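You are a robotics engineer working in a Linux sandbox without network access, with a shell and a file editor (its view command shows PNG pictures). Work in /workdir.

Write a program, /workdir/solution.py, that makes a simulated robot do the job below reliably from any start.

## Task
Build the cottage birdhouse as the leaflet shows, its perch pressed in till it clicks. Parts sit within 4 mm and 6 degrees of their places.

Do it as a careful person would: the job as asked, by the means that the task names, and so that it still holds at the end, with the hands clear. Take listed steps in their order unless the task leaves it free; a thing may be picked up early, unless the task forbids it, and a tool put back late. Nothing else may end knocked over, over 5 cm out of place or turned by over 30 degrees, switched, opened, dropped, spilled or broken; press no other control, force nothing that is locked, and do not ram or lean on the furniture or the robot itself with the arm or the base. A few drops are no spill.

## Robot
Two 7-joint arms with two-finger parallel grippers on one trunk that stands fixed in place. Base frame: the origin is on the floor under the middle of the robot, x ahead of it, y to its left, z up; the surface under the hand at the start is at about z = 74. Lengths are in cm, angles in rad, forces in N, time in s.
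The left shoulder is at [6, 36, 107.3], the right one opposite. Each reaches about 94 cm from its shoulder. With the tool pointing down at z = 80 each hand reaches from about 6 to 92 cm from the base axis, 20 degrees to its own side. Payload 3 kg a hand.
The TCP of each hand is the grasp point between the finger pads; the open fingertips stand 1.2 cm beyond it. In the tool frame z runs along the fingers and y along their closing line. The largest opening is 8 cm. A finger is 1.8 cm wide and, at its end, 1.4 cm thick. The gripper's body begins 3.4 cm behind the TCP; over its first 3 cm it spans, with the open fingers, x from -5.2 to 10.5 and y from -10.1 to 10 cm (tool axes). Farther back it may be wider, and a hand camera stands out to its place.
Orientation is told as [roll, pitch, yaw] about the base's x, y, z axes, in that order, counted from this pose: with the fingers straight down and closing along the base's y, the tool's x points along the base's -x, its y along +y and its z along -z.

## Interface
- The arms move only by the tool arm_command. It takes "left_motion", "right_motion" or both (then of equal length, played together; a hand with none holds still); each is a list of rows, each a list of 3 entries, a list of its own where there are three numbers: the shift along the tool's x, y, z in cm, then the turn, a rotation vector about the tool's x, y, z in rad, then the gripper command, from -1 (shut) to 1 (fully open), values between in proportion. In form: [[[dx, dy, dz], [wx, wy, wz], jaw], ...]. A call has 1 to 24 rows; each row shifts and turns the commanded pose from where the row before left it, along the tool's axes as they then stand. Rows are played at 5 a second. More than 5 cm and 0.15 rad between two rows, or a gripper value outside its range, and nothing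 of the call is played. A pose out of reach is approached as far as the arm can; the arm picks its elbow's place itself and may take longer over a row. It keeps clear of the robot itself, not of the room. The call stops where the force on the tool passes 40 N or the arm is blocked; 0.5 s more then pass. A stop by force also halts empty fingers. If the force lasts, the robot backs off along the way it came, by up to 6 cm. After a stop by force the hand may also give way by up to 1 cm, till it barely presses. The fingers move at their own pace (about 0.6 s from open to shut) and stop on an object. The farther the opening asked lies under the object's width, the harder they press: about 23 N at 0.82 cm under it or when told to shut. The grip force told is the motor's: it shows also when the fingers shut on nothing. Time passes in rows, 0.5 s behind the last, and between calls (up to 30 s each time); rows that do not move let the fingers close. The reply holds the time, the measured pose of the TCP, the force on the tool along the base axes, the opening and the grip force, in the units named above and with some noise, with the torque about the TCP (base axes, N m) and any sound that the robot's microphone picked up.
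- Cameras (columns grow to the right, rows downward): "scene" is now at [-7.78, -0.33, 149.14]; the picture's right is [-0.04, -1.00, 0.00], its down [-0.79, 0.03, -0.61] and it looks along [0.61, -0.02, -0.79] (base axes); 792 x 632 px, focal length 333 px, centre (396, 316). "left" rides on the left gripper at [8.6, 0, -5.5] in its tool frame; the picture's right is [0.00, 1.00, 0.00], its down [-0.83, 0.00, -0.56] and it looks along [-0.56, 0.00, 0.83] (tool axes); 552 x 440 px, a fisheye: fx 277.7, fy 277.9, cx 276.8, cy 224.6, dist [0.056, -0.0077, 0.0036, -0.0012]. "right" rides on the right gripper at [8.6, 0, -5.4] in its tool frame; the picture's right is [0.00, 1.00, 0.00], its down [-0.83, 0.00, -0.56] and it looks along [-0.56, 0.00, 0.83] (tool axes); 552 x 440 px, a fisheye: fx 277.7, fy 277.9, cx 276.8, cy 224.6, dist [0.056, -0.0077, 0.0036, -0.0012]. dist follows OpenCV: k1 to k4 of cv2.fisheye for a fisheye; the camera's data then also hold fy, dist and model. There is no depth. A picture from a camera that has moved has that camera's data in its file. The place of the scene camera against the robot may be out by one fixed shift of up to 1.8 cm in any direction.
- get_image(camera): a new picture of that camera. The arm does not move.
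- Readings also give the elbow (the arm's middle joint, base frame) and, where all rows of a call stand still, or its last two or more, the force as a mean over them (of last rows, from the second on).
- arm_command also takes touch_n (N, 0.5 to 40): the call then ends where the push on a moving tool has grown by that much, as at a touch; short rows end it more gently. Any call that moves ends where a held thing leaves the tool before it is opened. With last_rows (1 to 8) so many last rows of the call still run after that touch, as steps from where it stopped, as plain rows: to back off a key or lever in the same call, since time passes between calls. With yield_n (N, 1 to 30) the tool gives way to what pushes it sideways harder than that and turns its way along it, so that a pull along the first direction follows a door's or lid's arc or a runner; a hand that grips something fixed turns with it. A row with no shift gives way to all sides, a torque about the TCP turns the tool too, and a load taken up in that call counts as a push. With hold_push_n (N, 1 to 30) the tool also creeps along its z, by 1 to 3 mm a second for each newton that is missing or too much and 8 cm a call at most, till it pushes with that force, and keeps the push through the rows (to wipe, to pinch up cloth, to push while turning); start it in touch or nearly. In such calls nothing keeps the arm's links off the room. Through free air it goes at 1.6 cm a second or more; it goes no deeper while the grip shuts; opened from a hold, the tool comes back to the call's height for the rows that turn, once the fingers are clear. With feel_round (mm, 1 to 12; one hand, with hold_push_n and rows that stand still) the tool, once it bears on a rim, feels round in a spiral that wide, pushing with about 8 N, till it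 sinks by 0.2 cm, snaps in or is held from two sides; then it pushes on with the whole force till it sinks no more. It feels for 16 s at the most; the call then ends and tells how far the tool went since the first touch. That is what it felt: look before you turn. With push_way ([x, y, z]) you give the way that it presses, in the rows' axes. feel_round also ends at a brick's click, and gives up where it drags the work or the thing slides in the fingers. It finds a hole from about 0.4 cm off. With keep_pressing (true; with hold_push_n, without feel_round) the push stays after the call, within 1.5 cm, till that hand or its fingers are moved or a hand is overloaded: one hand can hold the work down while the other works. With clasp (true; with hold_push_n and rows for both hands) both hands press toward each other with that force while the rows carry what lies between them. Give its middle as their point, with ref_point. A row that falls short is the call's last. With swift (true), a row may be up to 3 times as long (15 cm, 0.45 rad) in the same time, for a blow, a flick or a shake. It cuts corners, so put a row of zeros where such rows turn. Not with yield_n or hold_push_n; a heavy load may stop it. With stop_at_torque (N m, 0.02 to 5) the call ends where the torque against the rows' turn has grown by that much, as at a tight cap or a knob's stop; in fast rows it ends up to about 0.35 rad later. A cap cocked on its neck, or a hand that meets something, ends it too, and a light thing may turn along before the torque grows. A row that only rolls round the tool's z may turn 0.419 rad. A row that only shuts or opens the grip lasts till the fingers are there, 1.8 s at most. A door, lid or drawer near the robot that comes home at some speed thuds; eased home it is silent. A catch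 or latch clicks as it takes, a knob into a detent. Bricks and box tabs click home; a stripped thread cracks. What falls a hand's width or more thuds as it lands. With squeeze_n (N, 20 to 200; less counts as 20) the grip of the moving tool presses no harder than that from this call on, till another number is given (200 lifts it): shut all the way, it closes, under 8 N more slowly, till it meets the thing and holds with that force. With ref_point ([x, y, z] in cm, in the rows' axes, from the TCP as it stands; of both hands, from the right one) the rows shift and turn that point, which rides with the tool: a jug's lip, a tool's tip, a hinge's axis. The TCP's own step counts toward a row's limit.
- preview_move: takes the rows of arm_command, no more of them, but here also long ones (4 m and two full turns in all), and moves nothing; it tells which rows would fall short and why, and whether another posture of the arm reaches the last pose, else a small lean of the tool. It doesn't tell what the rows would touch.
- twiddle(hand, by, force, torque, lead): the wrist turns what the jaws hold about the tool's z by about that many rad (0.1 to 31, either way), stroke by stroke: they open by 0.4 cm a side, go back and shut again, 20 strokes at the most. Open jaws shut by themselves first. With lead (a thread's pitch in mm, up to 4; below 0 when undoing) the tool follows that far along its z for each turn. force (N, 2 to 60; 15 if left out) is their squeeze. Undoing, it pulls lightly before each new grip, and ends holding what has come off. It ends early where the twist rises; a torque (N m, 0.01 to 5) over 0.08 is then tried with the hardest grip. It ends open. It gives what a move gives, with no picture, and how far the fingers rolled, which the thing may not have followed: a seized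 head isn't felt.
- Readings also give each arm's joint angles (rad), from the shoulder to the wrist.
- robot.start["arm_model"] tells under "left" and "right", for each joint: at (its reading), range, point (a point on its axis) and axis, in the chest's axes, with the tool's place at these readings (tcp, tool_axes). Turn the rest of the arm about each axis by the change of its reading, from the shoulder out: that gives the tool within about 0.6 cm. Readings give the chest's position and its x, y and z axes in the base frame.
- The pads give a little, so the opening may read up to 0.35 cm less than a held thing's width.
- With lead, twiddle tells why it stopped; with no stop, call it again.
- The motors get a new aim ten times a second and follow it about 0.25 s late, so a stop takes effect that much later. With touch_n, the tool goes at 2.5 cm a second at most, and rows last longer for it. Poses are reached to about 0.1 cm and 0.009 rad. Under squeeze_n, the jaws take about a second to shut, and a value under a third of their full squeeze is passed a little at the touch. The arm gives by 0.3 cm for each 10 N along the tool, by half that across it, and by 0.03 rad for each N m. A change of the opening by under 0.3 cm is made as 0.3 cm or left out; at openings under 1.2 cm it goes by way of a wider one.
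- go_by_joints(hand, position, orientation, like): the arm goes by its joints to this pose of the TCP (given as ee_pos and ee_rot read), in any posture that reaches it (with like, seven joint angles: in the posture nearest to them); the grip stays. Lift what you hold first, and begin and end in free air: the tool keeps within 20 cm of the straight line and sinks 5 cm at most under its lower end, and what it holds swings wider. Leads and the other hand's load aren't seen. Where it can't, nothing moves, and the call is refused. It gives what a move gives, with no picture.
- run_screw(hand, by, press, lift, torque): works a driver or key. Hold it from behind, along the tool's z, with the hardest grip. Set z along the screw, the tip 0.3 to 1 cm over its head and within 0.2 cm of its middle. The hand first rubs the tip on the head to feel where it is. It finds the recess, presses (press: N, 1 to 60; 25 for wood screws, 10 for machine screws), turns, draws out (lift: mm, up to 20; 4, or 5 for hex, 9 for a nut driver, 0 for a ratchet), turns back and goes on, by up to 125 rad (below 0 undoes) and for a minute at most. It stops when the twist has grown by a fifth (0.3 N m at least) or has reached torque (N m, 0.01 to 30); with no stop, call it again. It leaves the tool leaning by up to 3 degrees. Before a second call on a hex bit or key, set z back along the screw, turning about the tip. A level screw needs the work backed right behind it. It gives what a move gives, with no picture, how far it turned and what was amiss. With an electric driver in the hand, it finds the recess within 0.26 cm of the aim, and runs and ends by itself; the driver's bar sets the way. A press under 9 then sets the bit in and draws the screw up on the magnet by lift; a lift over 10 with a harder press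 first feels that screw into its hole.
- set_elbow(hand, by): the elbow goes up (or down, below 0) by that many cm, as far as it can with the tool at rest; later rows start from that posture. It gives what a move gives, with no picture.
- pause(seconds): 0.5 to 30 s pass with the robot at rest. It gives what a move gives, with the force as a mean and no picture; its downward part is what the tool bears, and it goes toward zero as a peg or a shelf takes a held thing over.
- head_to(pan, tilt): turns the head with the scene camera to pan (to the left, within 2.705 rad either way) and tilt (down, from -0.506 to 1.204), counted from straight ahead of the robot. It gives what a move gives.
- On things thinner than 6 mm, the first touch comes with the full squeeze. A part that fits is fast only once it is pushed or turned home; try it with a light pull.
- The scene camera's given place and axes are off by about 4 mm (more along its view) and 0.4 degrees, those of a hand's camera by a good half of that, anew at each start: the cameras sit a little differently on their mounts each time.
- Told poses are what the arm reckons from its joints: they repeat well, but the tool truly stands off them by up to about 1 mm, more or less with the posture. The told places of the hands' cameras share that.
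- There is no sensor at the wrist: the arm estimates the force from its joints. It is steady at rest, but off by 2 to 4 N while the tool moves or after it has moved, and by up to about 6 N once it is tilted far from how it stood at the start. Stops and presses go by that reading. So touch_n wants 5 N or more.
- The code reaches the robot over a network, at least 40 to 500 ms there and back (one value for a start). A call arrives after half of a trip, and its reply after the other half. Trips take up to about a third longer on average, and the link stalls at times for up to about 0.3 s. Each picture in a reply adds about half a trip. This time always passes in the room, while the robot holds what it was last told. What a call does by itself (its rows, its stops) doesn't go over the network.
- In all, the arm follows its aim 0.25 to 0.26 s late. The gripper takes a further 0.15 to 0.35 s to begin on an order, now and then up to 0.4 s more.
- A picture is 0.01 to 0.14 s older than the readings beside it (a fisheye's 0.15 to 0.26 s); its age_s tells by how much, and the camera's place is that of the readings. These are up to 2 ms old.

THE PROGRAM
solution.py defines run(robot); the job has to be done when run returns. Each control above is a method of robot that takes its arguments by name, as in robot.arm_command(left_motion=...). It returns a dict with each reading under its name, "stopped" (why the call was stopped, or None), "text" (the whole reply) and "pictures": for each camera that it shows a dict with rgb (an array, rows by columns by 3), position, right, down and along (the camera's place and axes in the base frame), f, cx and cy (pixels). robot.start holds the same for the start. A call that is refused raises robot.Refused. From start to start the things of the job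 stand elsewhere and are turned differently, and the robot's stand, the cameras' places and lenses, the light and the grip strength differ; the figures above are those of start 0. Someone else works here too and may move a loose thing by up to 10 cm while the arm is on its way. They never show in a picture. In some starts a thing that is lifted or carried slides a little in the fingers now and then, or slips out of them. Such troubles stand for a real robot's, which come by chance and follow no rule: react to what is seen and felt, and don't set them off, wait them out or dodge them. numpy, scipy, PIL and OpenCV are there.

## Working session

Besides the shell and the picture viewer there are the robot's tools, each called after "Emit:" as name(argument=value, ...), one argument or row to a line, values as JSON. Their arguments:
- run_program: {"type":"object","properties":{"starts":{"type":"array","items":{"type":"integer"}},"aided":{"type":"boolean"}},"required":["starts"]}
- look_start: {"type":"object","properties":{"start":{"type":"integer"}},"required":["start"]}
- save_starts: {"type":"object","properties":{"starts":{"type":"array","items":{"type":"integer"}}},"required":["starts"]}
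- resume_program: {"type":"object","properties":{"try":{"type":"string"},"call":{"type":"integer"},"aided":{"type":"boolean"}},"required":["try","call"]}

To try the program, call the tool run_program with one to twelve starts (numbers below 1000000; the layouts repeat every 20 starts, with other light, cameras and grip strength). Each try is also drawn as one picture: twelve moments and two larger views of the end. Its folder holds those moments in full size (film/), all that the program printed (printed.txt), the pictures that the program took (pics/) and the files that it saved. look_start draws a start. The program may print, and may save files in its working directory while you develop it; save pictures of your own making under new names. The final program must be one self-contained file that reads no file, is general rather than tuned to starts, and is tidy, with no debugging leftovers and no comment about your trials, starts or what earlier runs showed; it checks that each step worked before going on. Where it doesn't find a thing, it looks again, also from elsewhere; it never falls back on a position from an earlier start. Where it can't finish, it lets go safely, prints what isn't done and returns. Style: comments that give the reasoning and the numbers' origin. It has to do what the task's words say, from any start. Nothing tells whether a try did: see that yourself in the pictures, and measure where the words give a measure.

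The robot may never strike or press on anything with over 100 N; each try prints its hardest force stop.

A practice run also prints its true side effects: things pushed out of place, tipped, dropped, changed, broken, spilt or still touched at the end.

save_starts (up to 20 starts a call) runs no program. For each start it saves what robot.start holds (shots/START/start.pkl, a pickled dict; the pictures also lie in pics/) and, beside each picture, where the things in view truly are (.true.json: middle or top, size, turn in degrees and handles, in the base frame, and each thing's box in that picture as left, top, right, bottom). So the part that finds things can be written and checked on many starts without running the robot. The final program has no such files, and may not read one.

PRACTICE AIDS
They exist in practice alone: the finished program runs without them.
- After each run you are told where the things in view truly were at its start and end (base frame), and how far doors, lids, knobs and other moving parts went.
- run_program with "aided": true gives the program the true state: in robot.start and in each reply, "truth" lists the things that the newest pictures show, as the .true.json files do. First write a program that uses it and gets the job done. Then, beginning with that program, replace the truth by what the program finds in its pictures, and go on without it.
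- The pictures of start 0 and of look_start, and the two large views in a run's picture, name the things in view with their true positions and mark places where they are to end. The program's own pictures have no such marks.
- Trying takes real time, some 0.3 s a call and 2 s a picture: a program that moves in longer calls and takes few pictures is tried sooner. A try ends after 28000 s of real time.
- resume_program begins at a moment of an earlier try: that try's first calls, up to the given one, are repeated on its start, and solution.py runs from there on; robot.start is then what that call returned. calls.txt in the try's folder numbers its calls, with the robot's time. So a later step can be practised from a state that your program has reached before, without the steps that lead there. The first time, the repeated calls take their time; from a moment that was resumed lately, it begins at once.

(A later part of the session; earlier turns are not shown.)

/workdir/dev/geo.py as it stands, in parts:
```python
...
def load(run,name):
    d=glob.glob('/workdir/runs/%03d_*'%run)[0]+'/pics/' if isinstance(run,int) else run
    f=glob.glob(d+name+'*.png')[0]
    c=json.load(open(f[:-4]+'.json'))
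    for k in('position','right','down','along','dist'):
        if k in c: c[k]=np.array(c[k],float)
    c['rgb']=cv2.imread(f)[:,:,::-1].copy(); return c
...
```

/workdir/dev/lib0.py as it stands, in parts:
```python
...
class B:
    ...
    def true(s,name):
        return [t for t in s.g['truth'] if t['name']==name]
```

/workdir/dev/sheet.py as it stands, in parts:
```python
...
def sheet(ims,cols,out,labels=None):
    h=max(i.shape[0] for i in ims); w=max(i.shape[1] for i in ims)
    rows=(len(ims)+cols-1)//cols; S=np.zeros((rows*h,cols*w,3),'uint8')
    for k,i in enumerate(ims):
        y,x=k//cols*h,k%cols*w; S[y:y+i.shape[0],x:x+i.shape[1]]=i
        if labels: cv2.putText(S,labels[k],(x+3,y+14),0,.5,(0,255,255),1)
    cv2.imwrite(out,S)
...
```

```bash
cd /workdir; cat dev/tools.py dev/hook.py dev/e1.py dev/t2.py dev/geo.py dev/sheet.py dev/summ.py; python3 dev/summ.py; ls runs; ls start0/pics shots/0 shots/0/pics
```

```text
import sys,glob,pickle,json,os,time
sys.path.insert(0,'/workdir/dev')
from geo import load,rect
from sheet import sheet
for _f in sorted(glob.glob('/workdir/src/*.py')): exec(compile(open(_f).read(),_f,'exec'))
np.set_printoptions(precision=3,suppress=True,linewidth=160)
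def draw(sightings,poses=None,k=3,pad=25,gain=1.2,rot=True):
    s0=sightings[0]; uv=np.vstack([s.uv for s in sightings])
    h,w=s0.view.rgb.shape[:2]
    if len(uv)==0: uv=np.array([[0,0],[w,h]])
    x0,y0=np.maximum(uv.min(0)-pad,0).astype(int); x1,y1=np.minimum(uv.max(0)+pad,[w,h]).astype(int)
    if k>20: k=k/max(x1-x0,y1-y0)
    im=np.clip(s0.view.rgb[y0:y1,x0:x1,::-1]*gain,0,255).astype('uint8'); im=cv2.resize(im,None,fx=k,fy=k,interpolation=cv2.INTER_CUBIC)
    for i,s in enumerate(sightings):
        p=s.uv if poses is None else s.view.pixels(carry(poses[i],s.points))
        if not hasattr(s,'seen'): continue
        m=((p-s.seen)*s.normal).sum(1)
        for q,f,e in zip(p,s.found,m):
            c=(0,255,0) if f and abs(e)<.5 else (0,200,255) if f and abs(e)<1 else (0,0,255)
            cv2.circle(im,tuple(np.round(((q-[x0,y0]+.5)*k-.5)*16).astype(int)),16,c,-1,cv2.LINE_AA,4)
    return cv2.rotate(im,cv2.ROTATE_180) if rot and s0.view.dist is not None else im
def rundir(run): return glob.glob('/workdir/runs/%03d_*'%run)[0]
def views(run,mounts=None):
    d=rundir(run); L=pickle.load(open(glob.glob(d+'/**/views.pkl',recursive=True)[0],'rb'))
    fs=[f for f in sorted(glob.glob(d+'/pics/*.png')) if 'scene' not in f and not os.path.basename(f).startswith('000')]
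    fs.sort(key=lambda f:int(os.path.basename(f).split('_')[0])); fs=fs[len(fs)-len(L):] if len(fs)>len(L) else fs
    out=[]
    for l,f in zip(L,fs):
        v=View(dict(l['pic'],rgb=cv2.imread(f)[:,:,::-1]),l['mount'] if mounts is None else mounts[l['side']])
        v.tool=v.told@inv(l['told_mount']); v.screens=[(Shape(finger_solids(l['opening'])+HAND_SOLIDS[:1]),v.tool)]
        v.log=l; v.file=f; v.side=l['side']; out.append(v)
    return out

# ---- development hook: records every view for replay
import pickle as _pk
_LOG = []
_look0 = Arm.look
def _look(self):
    real = self.robot.get_image
    got = {}
    class _R:
        def __getattr__(s, k): return getattr(rob, k)
        def get_image(s, **k):
            got['r'] = real(**k); return got['r']
    rob = self.robot; self.robot = _R()
    try: v = _look0(self)
    finally: self.robot = rob
    v.n = len(_LOG); v.truth = got['r'].get('truth')
    _LOG.append(dict(side=self.side, pic=got['r']['pictures'][self.side], opening=self.opening, mount=self.mount, told_mount=self.told_mount, truth=v.truth, aim=self.aim, pose=self.pose, q=self.joints, clock=self.reply['clock']))
    return v
Arm.look = _look
def _save():
    out = [dict(l, pic={k: v for k, v in l['pic'].items() if k != 'rgb'}) for l in _LOG]
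    _pk.dump(out, open('views.pkl', 'wb'))
np.set_printoptions(precision=3, suppress=True, linewidth=160)
def run(robot):
    L,R=Arm(robot,'left'),Arm(robot,'right')
    B=flat(57.9,8.6,76.2,-93*DEG); c=B[:3,3]
    park={'left':tool_at((35,55,112),0),'right':tool_at((35,-55,112),0)}
    L.go(park['left']); R.go(park['right'])
    print(robot.preview_move(right_motion=[[[0,0,5],[0,0,3.0],1],[[-80,0,0],[0,0,0],1]]))
    for A in (R,L):
        s=1 if A is R else -1
        for yaw,lean,d in ((0,0,30),(0,0,17),(0,25,22),(60,15,22),(120,15,22),(180,0,22),(-60,15,22),(-90,-10,22)):
            try: A.go(A.eye_on(c+[-2,0,0],d+(6 if lean<10 else 0),s*yaw*DEG,lean*DEG))
            except Trouble as e: print(e)
            A.look()
        A.go(tool_at((55,8,100),0))
        if A is R: A.go(park['right'])
    A=L; T=tool_at((55,8,88),0); A.go(T)
    def rep(tag): print(tag,(A.pose-A.aim)[:3,3].round(2),rotvec(A.pose@inv(A.aim)).round(3),end=' | ')
    for tag,d,n in (('same',(0,0,0),2),('x',(.02,0,0),2),('y',(0,.02,0),2),('xs',(.02,0,0),6),('ys',(0,.02,0),6)):
        print(tag)
        for i in range(8):
            T=shift(*d)@T
            A.play([raised(T,.6)]+[raised(T,.6*(1-k/n)) for k in range(1,n+1)]); print((A.pose-A.aim)[:3,3].round(2),end='')
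            if tag in('x','y') and i<6: A.look(); print((A.pose-A.aim)[:3,3].round(2),end=' |')
        print()
    # finger length
    A.go(tool_at((40,10,80),0)); A.grip(0); A.go(tool_at((40,10,75.8),0))
    for z in np.arange(75.5,74.6,-.1):
        A.play([tool_at((40,10,z),0)]); print('%.1f'%z,A.pose[2,3],A.force[2],end=' | ')
    A.go(tool_at((40,10,100),0))
    _save()
from tools import *
V=views(9); B=flat(57.9,8.6,76.2,-93*DEG)
for side,vs in (('right',V[:8]),('left',V[8:16])):
    def pl(x): return [inv(v.told@step(x[6:12]))@B@step(x[:6]) for v in vs]
    x,sup,S=align([(v,BASE,v.screens) for v in vs],pl,[.5,.5,.2,.002,.002,.03,.3,.3,.3,.006,.006,.006])
    print(side,x[:3],x[3:6]*1000,'mount',x[6:9],x[9:]*1000,sup)
    for v,s,T in zip(vs,S,pl(x)):
        m=s.misses(T); ok=s.found&(abs(m)<1)
        y,su,S2=align([(v,BASE,v.screens)],lambda y:[T@step(y)],[.5,.5,.5,.02,.02,.03],(2,2))
        m2=S2[0].misses(T@step(y)); ok2=S2[0].found&(abs(m2)<1)
        print('  ',len(m),'rms %.2f own %.2f'%(m[ok].std(),m2[ok2].std()),y[:3],(y[3:]*1000).round(1),v.log['q'].round(1))
    # intrinsics free, with own pose a view
    from scipy.optimize import least_squares
    P=pl(x); f0=vs[0].focal.copy(); c0=vs[0].centre.copy(); d0=np.array(vs[0].dist)
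    def res(z):
        out=[]
        for i,(v,s,T) in enumerate(zip(vs,S,P)):
            v.focal=f0*(1+z[0]); v.centre=c0+z[1:3]; v.dist=d0+[z[3],0,0,0]
            out.append(s.misses(T@step(z[4+6*i:10+6*i]))*s.weight)
        return np.concatenate(out)
    r=least_squares(res,np.zeros(4+6*len(vs)),loss='cauchy',f_scale=.3); print('intr',r.x[:4]); res(np.zeros(4+6*len(vs)))
    if side=='left':
        for v in V[16:]:
            T=inv(v.told@step(x[6:12]))@B@step(x[:6])
            y,su,S2=align([(v,BASE,v.screens)],lambda y:[T@step(y)],[.5,.5,.5,.0001,.0001,.03],(3,2,2)); print(y[:3],y[5]*1000,su)
sheet([draw([s],[T],600) for s,T in list(zip(S,pl(x)))[1:3]],2,'/workdir/view/a.png')
import numpy as np, cv2, json, glob, os
from scipy.spatial.transform import Rotation as Rot
def load(run,name):
    d=glob.glob('/workdir/runs/%03d_*'%run)[0]+'/pics/' if isinstance(run,int) else run
    f=glob.glob(d+name+'*.png')[0]
    c=json.load(open(f[:-4]+'.json'))
    for k in('position','right','down','along','dist'):
        if k in c: c[k]=np.array(c[k],float)
    c['rgb']=cv2.imread(f)[:,:,::-1].copy(); return c
def proj(c,P):
    P=np.asarray(P,float)-c['position']
    x,y,z=P@c['right'],P@c['down'],P@c['along']
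    if c.get('model')=='fisheye':
        r=np.hypot(x,y)+1e-9; th=np.arctan2(r,z); k=c['dist']; t2=th*th
        s=th*(1+t2*(k[0]+t2*(k[1]+t2*(k[2]+t2*k[3]))))/r
    else: s=1/z
    return np.stack([c['cx']+c['f']*x*s,c['cy']+c.get('fy',c['f'])*y*s],-1)
def Rz(a): return Rot.from_rotvec([0,0,a]).as_matrix()
def rect(c,o,ex,ey,xr,yr,ppc=40,grid=True,gain=1.):
    xs=np.arange(xr[0],xr[1],1/ppc); ys=np.arange(yr[1],yr[0],-1/ppc)
    X,Y=np.meshgrid(xs,ys); P=np.array(o)+X[...,None]*np.array(ex)+Y[...,None]*np.array(ey)
    uv=proj(c,P).astype('float32')
    im=cv2.remap(c['rgb'][:,:,::-1].copy(),uv[...,0],uv[...,1],cv2.INTER_CUBIC)
    im=np.clip(im*gain,0,255).astype('uint8')
    if grid:
        for x in range(int(np.ceil(xr[0])),int(xr[1])+1):
            u=int(round((x-xr[0])*ppc))
            cv2.putText(im,str(x),(u+1,10),0,.35,(0,255,255),1)
            for y in range(int(np.ceil(yr[0])),int(yr[1])+1):
                v=int(round((yr[1]-y)*ppc)); cv2.drawMarker(im,(u,v),(255,255,0),cv2.MARKER_CROSS,5)
        for y in range(int(np.ceil(yr[0])),int(yr[1])+1):
            cv2.putText(im,str(y),(0,int(round((yr[1]-y)*ppc))-1),0,.35,(0,255,255),1)
    return im
import cv2,numpy as np,glob,sys,os
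def sheet(ims,cols,out,labels=None):
    h=max(i.shape[0] for i in ims); w=max(i.shape[1] for i in ims)
    rows=(len(ims)+cols-1)//cols; S=np.zeros((rows*h,cols*w,3),'uint8')
    for k,i in enumerate(ims):
        y,x=k//cols*h,k%cols*w; S[y:y+i.shape[0],x:x+i.shape[1]]=i
        if labels: cv2.putText(S,labels[k],(x+3,y+14),0,.5,(0,255,255),1)
    cv2.imwrite(out,S)
if __name__=='__main__':
    run=glob.glob('/workdir/runs/%03d_*'%int(sys.argv[1]))[0]; a,b=int(sys.argv[2]),int(sys.argv[3])
    fs=[f for f in sorted(glob.glob(run+'/pics/*.png')) if 'scene' not in f and not os.path.basename(f).startswith('000')][a:b]
    ims=[cv2.rotate(cv2.imread(f),cv2.ROTATE_180) for f in fs]
    sheet(ims,3,sys.argv[4] if len(sys.argv)>4 else '/workdir/view/a.png',[os.path.basename(f) for f in fs])
import json,pickle,sys
for s in range(20):
    t=json.load(open(f'shots/{s}/pics/000_scene.true.json'))['things']
    o={}
    for x in t: o.setdefault(x['name'],[]).append(x)
    def f(n,i=0):
        if n not in o: return '--'
        x=o[n][i]; return '%3.0f,%3.0f,%4.0f'%(x['centre'][0],x['centre'][1],x['yaw'])
    print('%2d'%s,len(t),'base',f('birdhouse base'),'|post',f('corner post'),'|gable',f('gable wall'),'|roof',f('birdhouse roof'),'|fen',f('picket fence'),'|plug',f('nest plug')[:7],'|cake',f('seed cake')[:7],'|finch',f('carved finch'),'|perch',f('perch'))
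 0 16 base  65,  2,  -2 |post  36, 42,-107 |gable  49, 21, -89 |roof  55,-31, 178 |fen  34,-28, -98 |plug  36,-45 |cake  32,-14 |finch  44, -6,  55 |perch  43,-14,-100
 1 16 base  53, -8,  43 |post  38, 30, -99 |gable  55, 15, -88 |roof  61,-36, -34 |fen  39,-39,-107 |plug  34,-56 |cake  40,-62 |finch  31, -9, 115 |perch  34,-20, -87
 2 16 base  51, -6,  86 |post  47, 33, -69 |gable  45, 16, -98 |roof  59,-38,-171 |fen  30,-37, -55 |plug  44,-58 |cake  52,-24 |finch  37,-53,  40 |perch  29,-10, -71
 3 16 base  61,-14,  91 |post  46, 34,-107 |gable  64, 11,-104 |roof  69,-42,-162 |fen  38,-34, -89 |plug  52,-34 |cake  54,-54 |finch  44, -3,-100 |perch  40,-13, -79
 4 16 base  65, -4, -33 |post  50, 48,-113 |gable  60, 27, -84 |roof  75,-33, -72 |fen  38,-20, -81 |plug  47,-40 |cake  40,-35 |finch  54,-27, 137 |perch  45, -5, -81
 5 16 base  65, -8,  76 |post  43, 31, -72 |gable  72, 19, -88 |roof  70,-35, 114 |fen  48,-30,-105 |plug  56,-57 |cake  74,-54 |finch  54,-50,  82 |perch  48,-18, -70
 6 16 base  58,  9, -93 |post  51, 44, -83 |gable  75, 32, -89 |roof  72,-18,-109 |fen  44,-19, -91 |plug  53,-47 |cake  44,-46 |finch  54,-28,  58 |perch  53, -5, -65
 7 16 base  67,  5, -90 |post  55, 39, -69 |gable  79, 25, -94 |roof  69,-22,   6 |fen  47,-25, -76 |plug  60,-48 |cake  46,-42 |finch  51, -6,-119 |perch  62, -9,-107
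 8 16 base  60, -5,-166 |post  42, 40,-114 |gable  67, 21, -80 |roof  74,-33,   3 |fen  44,-32,-125 |plug  61,-51 |cake  43,-61 |finch  41, -3,  51 |perch  39,-14, -61
 9 16 base  66, -8, -83 |post  54, 39,-107 |gable  70, 18, -83 |roof  78,-32,-109 |fen  54,-29,-119 |plug  55,-48 |cake  43,-47 |finch  79,-48, -31 |perch  42, -9,-111
10 16 base  66, -2,-103 |post  39, 33, -72 |gable  62, 21, -88 |roof  63,-29, 117 |fen  40,-31, -88 |plug  61,-52 |cake  43,-47 |finch  46,-44, -77 |perch  40,-17, -84
11 16 base  58, -8, -90 |post  41, 28, -81 |gable  62, 15, -86 |roof  73,-40, -16 |fen  42,-39, -99 |plug  52,-26 |cake  48,-61 |finch  31,-51, -28 |perch  40,-20,-112
12 16 base  59,  6, 107 |post  49, 48,-101 |gable  67, 31, -83 |roof  80,-22,-158 |fen  50,-28, -78 |plug  64,-37 |cake  40,-37 |finch  56,-12,-118 |perch  48,-12,-101
13 16 base  72, -7, -25 |post  55, 36, -91 |gable  77, 21, -78 |roof  72,-36, 144 |fen  46,-31,-111 |plug  50,-48 |cake  43,-57 |finch  44,-12,-177 |perch  54,-10,-116
14 16 base  68, -7,  -5 |post  44, 32,-103 |gable  72, 16, -83 |roof  78,-50,  65 |fen  55,-40, -91 |plug  43,-57 |cake  45,-50 |finch  71,-24,-169 |perch  50,-16, -84
15 16 base  70,  6,-113 |post  51, 45,-101 |gable  69, 28, -98 |roof  71,-21,  50 |fen  50,-23, -87 |plug  66,-40 |cake  46,-41 |finch  47,  8,  59 |perch  49,  1,-107
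16 16 base  57,  2,-126 |post  58, 39, -84 |gable  60, 24, -91 |roof  68,-29, 112 |fen  44,-27, -77 |plug  40,-44 |cake  71,-55 |finch  56,-53, 142 |perch  52,-18,-103
17 16 base  64,-24, 173 |post  47, 25,-100 |gable  58,  8, -78 |roof  68,-49,  57 |fen  41,-39, -89 |plug  56,-66 |cake  36,-53 |finch  34,-33,  75 |perch  48,-22, -74
18 16 base  51,  8,  82 |post  48, 43, -83 |gable  65, 27, -91 |roof  56,-29, 169 |fen  35,-20, -80 |plug  39,-37 |cake  35,-50 |finch  32,-36,-101 |perch  46, -6, -87
19 16 base  64, -2,-114 |post  50, 33, -79 |gable  65, 19, -93 |roof  78,-32, -77 |fen  46,-28, -93 |plug  59,-41 |cake  51,-54 |finch  61,-23,   3 |perch  46,-14, -74
002_start6
003_start2
004_start2
005_start6
006_start6
007_start6
008_start6
009_start6
shots/0:
pics
start.pkl

shots/0/pics:
000_left.json
000_left.png
000_left.true.json
000_right.json
000_right.png
000_right.true.json
000_scene.json
000_scene.png
000_scene.true.json

start0/pics:
000_left.json
000_left.png
000_right.json
000_right.png
000_scene.json
000_scene.png
```

View /workdir/start0/pics/000_scene.png

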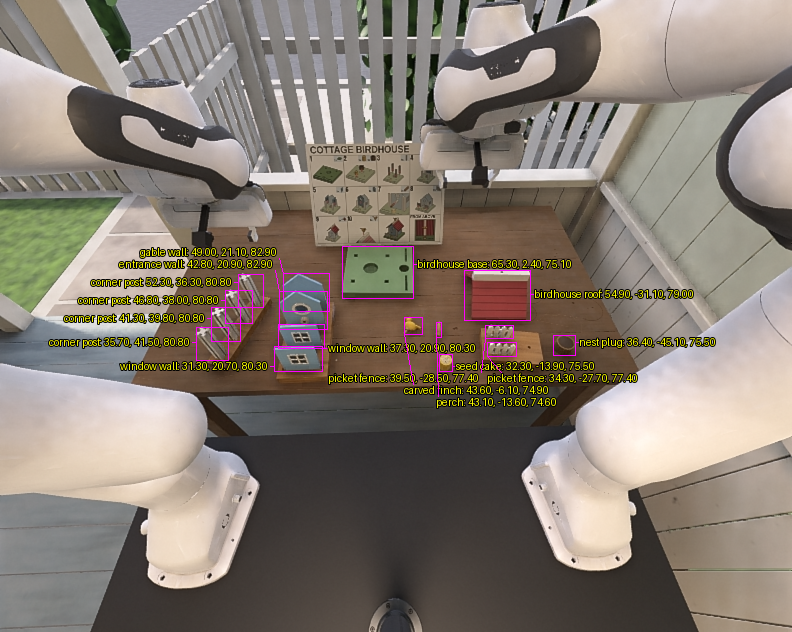

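```bash
cd /workdir; python3 -c "
import json
t=json.load(open('shots/6/pics/000_scene.true.json'))
for k,v in t.items():
    if k!='things': print(k,v)
for x in t['things']: print(x)
"; cat shots/6/pics/000_scene.json; ls runs/005_start6/pics | tr '\n' ' '
```

```text
time_s 0.0
{'name': 'birdhouse base', 'centre': [57.9, 8.6, 75.1], 'size': [20.0, 20.6, 2.2], 'yaw': -93.0, 'tilt': 0, 'foot_top_z': [74.0, 76.2], 'box': [314, 299, 397, 365]}
{'name': 'nest plug', 'centre': [53.3, -47.2, 75.5], 'size': [4.4, 4.4, 3.0], 'yaw': -28.0, 'tilt': 0, 'foot_top_z': [74.0, 77.0], 'box': [561, 330, 583, 350]}
{'name': 'seed cake', 'centre': [43.9, -45.5, 75.5], 'size': [3.0, 3.0, 3.0], 'yaw': -138.0, 'tilt': 0, 'foot_top_z': [74.0, 77.0], 'box': [570, 361, 587, 378]}
{'name': 'corner post', 'centre': [50.7, 44.5, 80.8], 'size': [2.2, 2.2, 11.8], 'yaw': -83.0, 'tilt': 0, 'foot_top_z': [74.9, 86.7], 'box': [192, 318, 219, 354]}
{'name': 'corner post', 'centre': [56.4, 45.3, 80.8], 'size': [2.2, 2.2, 11.8], 'yaw': -83.0, 'tilt': 0, 'foot_top_z': [74.9, 86.7], 'box': [197, 301, 223, 336]}
{'name': 'corner post', 'centre': [62.2, 46.0, 80.8], 'size': [2.2, 2.2, 11.8], 'yaw': -83.0, 'tilt': 0, 'foot_top_z': [74.9, 86.7], 'box': [203, 285, 227, 320]}
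{'name': 'corner post', 'centre': [67.9, 46.7, 80.8], 'size': [2.2, 2.2, 11.8], 'yaw': -83.0, 'tilt': 0, 'foot_top_z': [74.9, 86.7], 'box': [208, 270, 230, 305]}
{'name': 'window wall', 'centre': [56.8, 31.2, 80.3], 'size': [8.7, 11.0, 0.6], 'yaw': -89.0, 'tilt': 90, 'foot_top_z': [74.8, 85.8], 'box': [245, 304, 289, 332]}
{'name': 'window wall', 'centre': [62.8, 31.4, 80.3], 'size': [8.7, 11.0, 0.6], 'yaw': -89.0, 'tilt': 90, 'foot_top_z': [74.8, 85.8], 'box': [251, 287, 293, 314]}
{'name': 'entrance wall', 'centre': [68.4, 31.5, 82.9], 'size': [9.7, 16.2, 1.5], 'yaw': -89.0, 'tilt': 90, 'foot_top_z': [74.8, 91.0], 'box': [253, 257, 298, 299]}
{'name': 'gable wall', 'centre': [74.6, 31.6, 82.9], 'size': [9.7, 16.2, 0.6], 'yaw': -89.0, 'tilt': 92, 'foot_top_z': [74.8, 91.0], 'box': [258, 245, 300, 285]}
{'name': 'picket fence', 'centre': [44.0, -19.2, 77.4], 'size': [6.0, 0.6, 5.7], 'yaw': -91.0, 'tilt': 0, 'foot_top_z': [74.6, 80.3], 'box': [458, 358, 486, 371]}
{'name': 'picket fence', 'centre': [49.2, -19.2, 77.4], 'size': [6.0, 0.6, 5.7], 'yaw': -91.0, 'tilt': 0, 'foot_top_z': [74.6, 80.3], 'box': [455, 340, 482, 354]}
{'name': 'birdhouse roof', 'centre': [72.2, -17.8, 79.0], 'size': [17.6, 15.0, 10.0], 'yaw': -109.0, 'tilt': 0, 'foot_top_z': [74.0, 84.0], 'box': [415, 253, 484, 319]}
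{'name': 'carved finch', 'centre': [53.6, -28.5, 74.9], 'size': [4.8, 1.8, 5.4], 'yaw': 58.0, 'tilt': 90, 'foot_top_z': [74.0, 75.8], 'box': [491, 331, 511, 345]}
{'name': 'perch', 'centre': [53.2, -5.2, 74.6], 'size': [1.3, 1.3, 4.6], 'yaw': -65.0, 'tilt': 90, 'foot_top_z': [74.0, 75.3], 'box': [406, 337, 417, 352]}
{"position": [-7.05, -0.21, 150.14], "right": [-0.0226, -0.9997, 0.0], "down": [-0.7223, 0.0164, -0.6913], "along": [0.6912, -0.0157, -0.7225], "f": 369.0, "cx": 396.0, "cy": 316.0, "age_s": 0.02}000_left.json 000_left.png 000_right.json 000_right.png 000_scene.json 000_scene.png 003_scene.json 003_scene.png 005_right.json 005_right.png 007_right.json 007_right.png 010_right.json 010_right.png 012_right.json 012_right.png 015_right.json 015_right.png 017_right.json 017_right.png 021_right.json 021_right.png 023_right.json 023_right.png 026_right.json 026_right.png 028_right.json 028_right.png 031_right.json 031_right.png 033_right.json 033_right.png 035_right.json 035_right.png 039_right.json 039_right.png 041_right.json 041_right.png 044_right.json 044_right.png 048_left.json 048_left.png 050_left.json 050_left.png 054_left.json 054_left.png 057_left.json 057_left.png 061_left.json 061_left.png 063_left.json 063_left.png 066_left.json 066_left.png 068_left.json 068_left.png 
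```

```bash
cd /workdir; ls view; python3 - <<'E'
import cv2,numpy as np
ims=[cv2.imread(f'shots/{s}/pics/000_scene.png')[130:430,100:700] for s in (1,2,5,9,12,13,14,17,18)]
import sys; sys.path.insert(0,'dev')
from sheet import sheet
sheet(ims,3,'view/a.png',[str(s) for s in (1,2,5,9,12,13,14,17,18)])
E
```

```text
a.png
all0.png
all1.png
b.png
```

View /workdir/view/a.png

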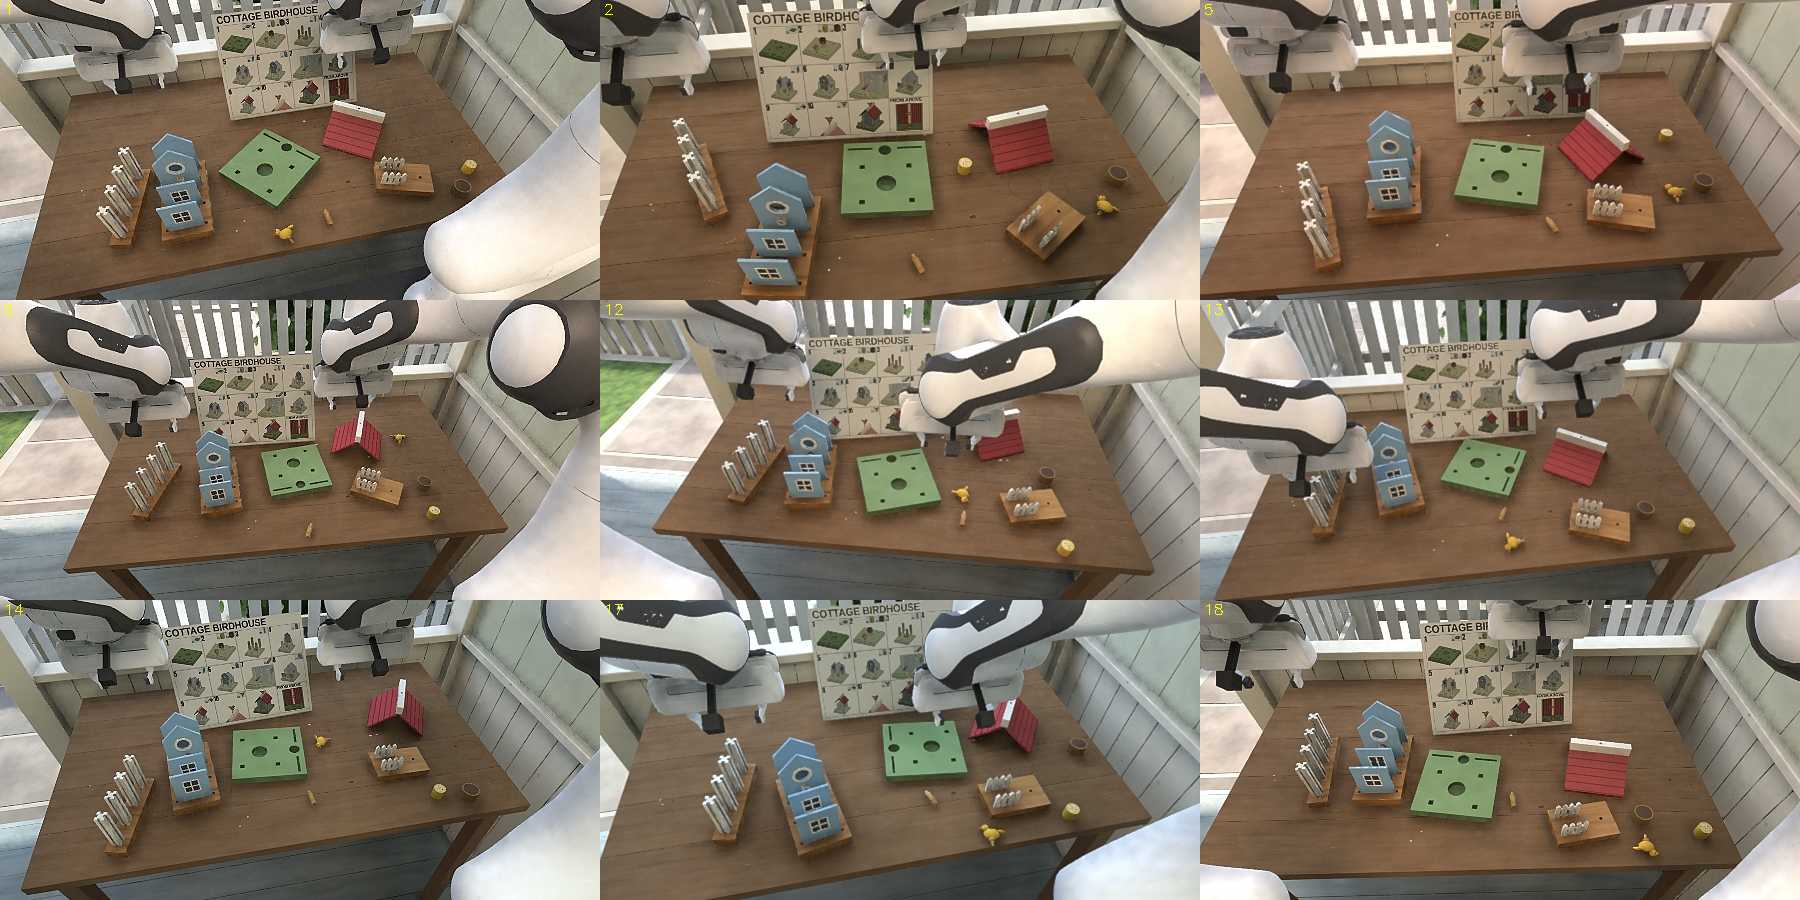

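```bash
cd /workdir; python3 dev/sheet.py 5 0 12 view/a.png; python3 dev/sheet.py 5 12 24 view/b.png
```

```text
(no output)
```

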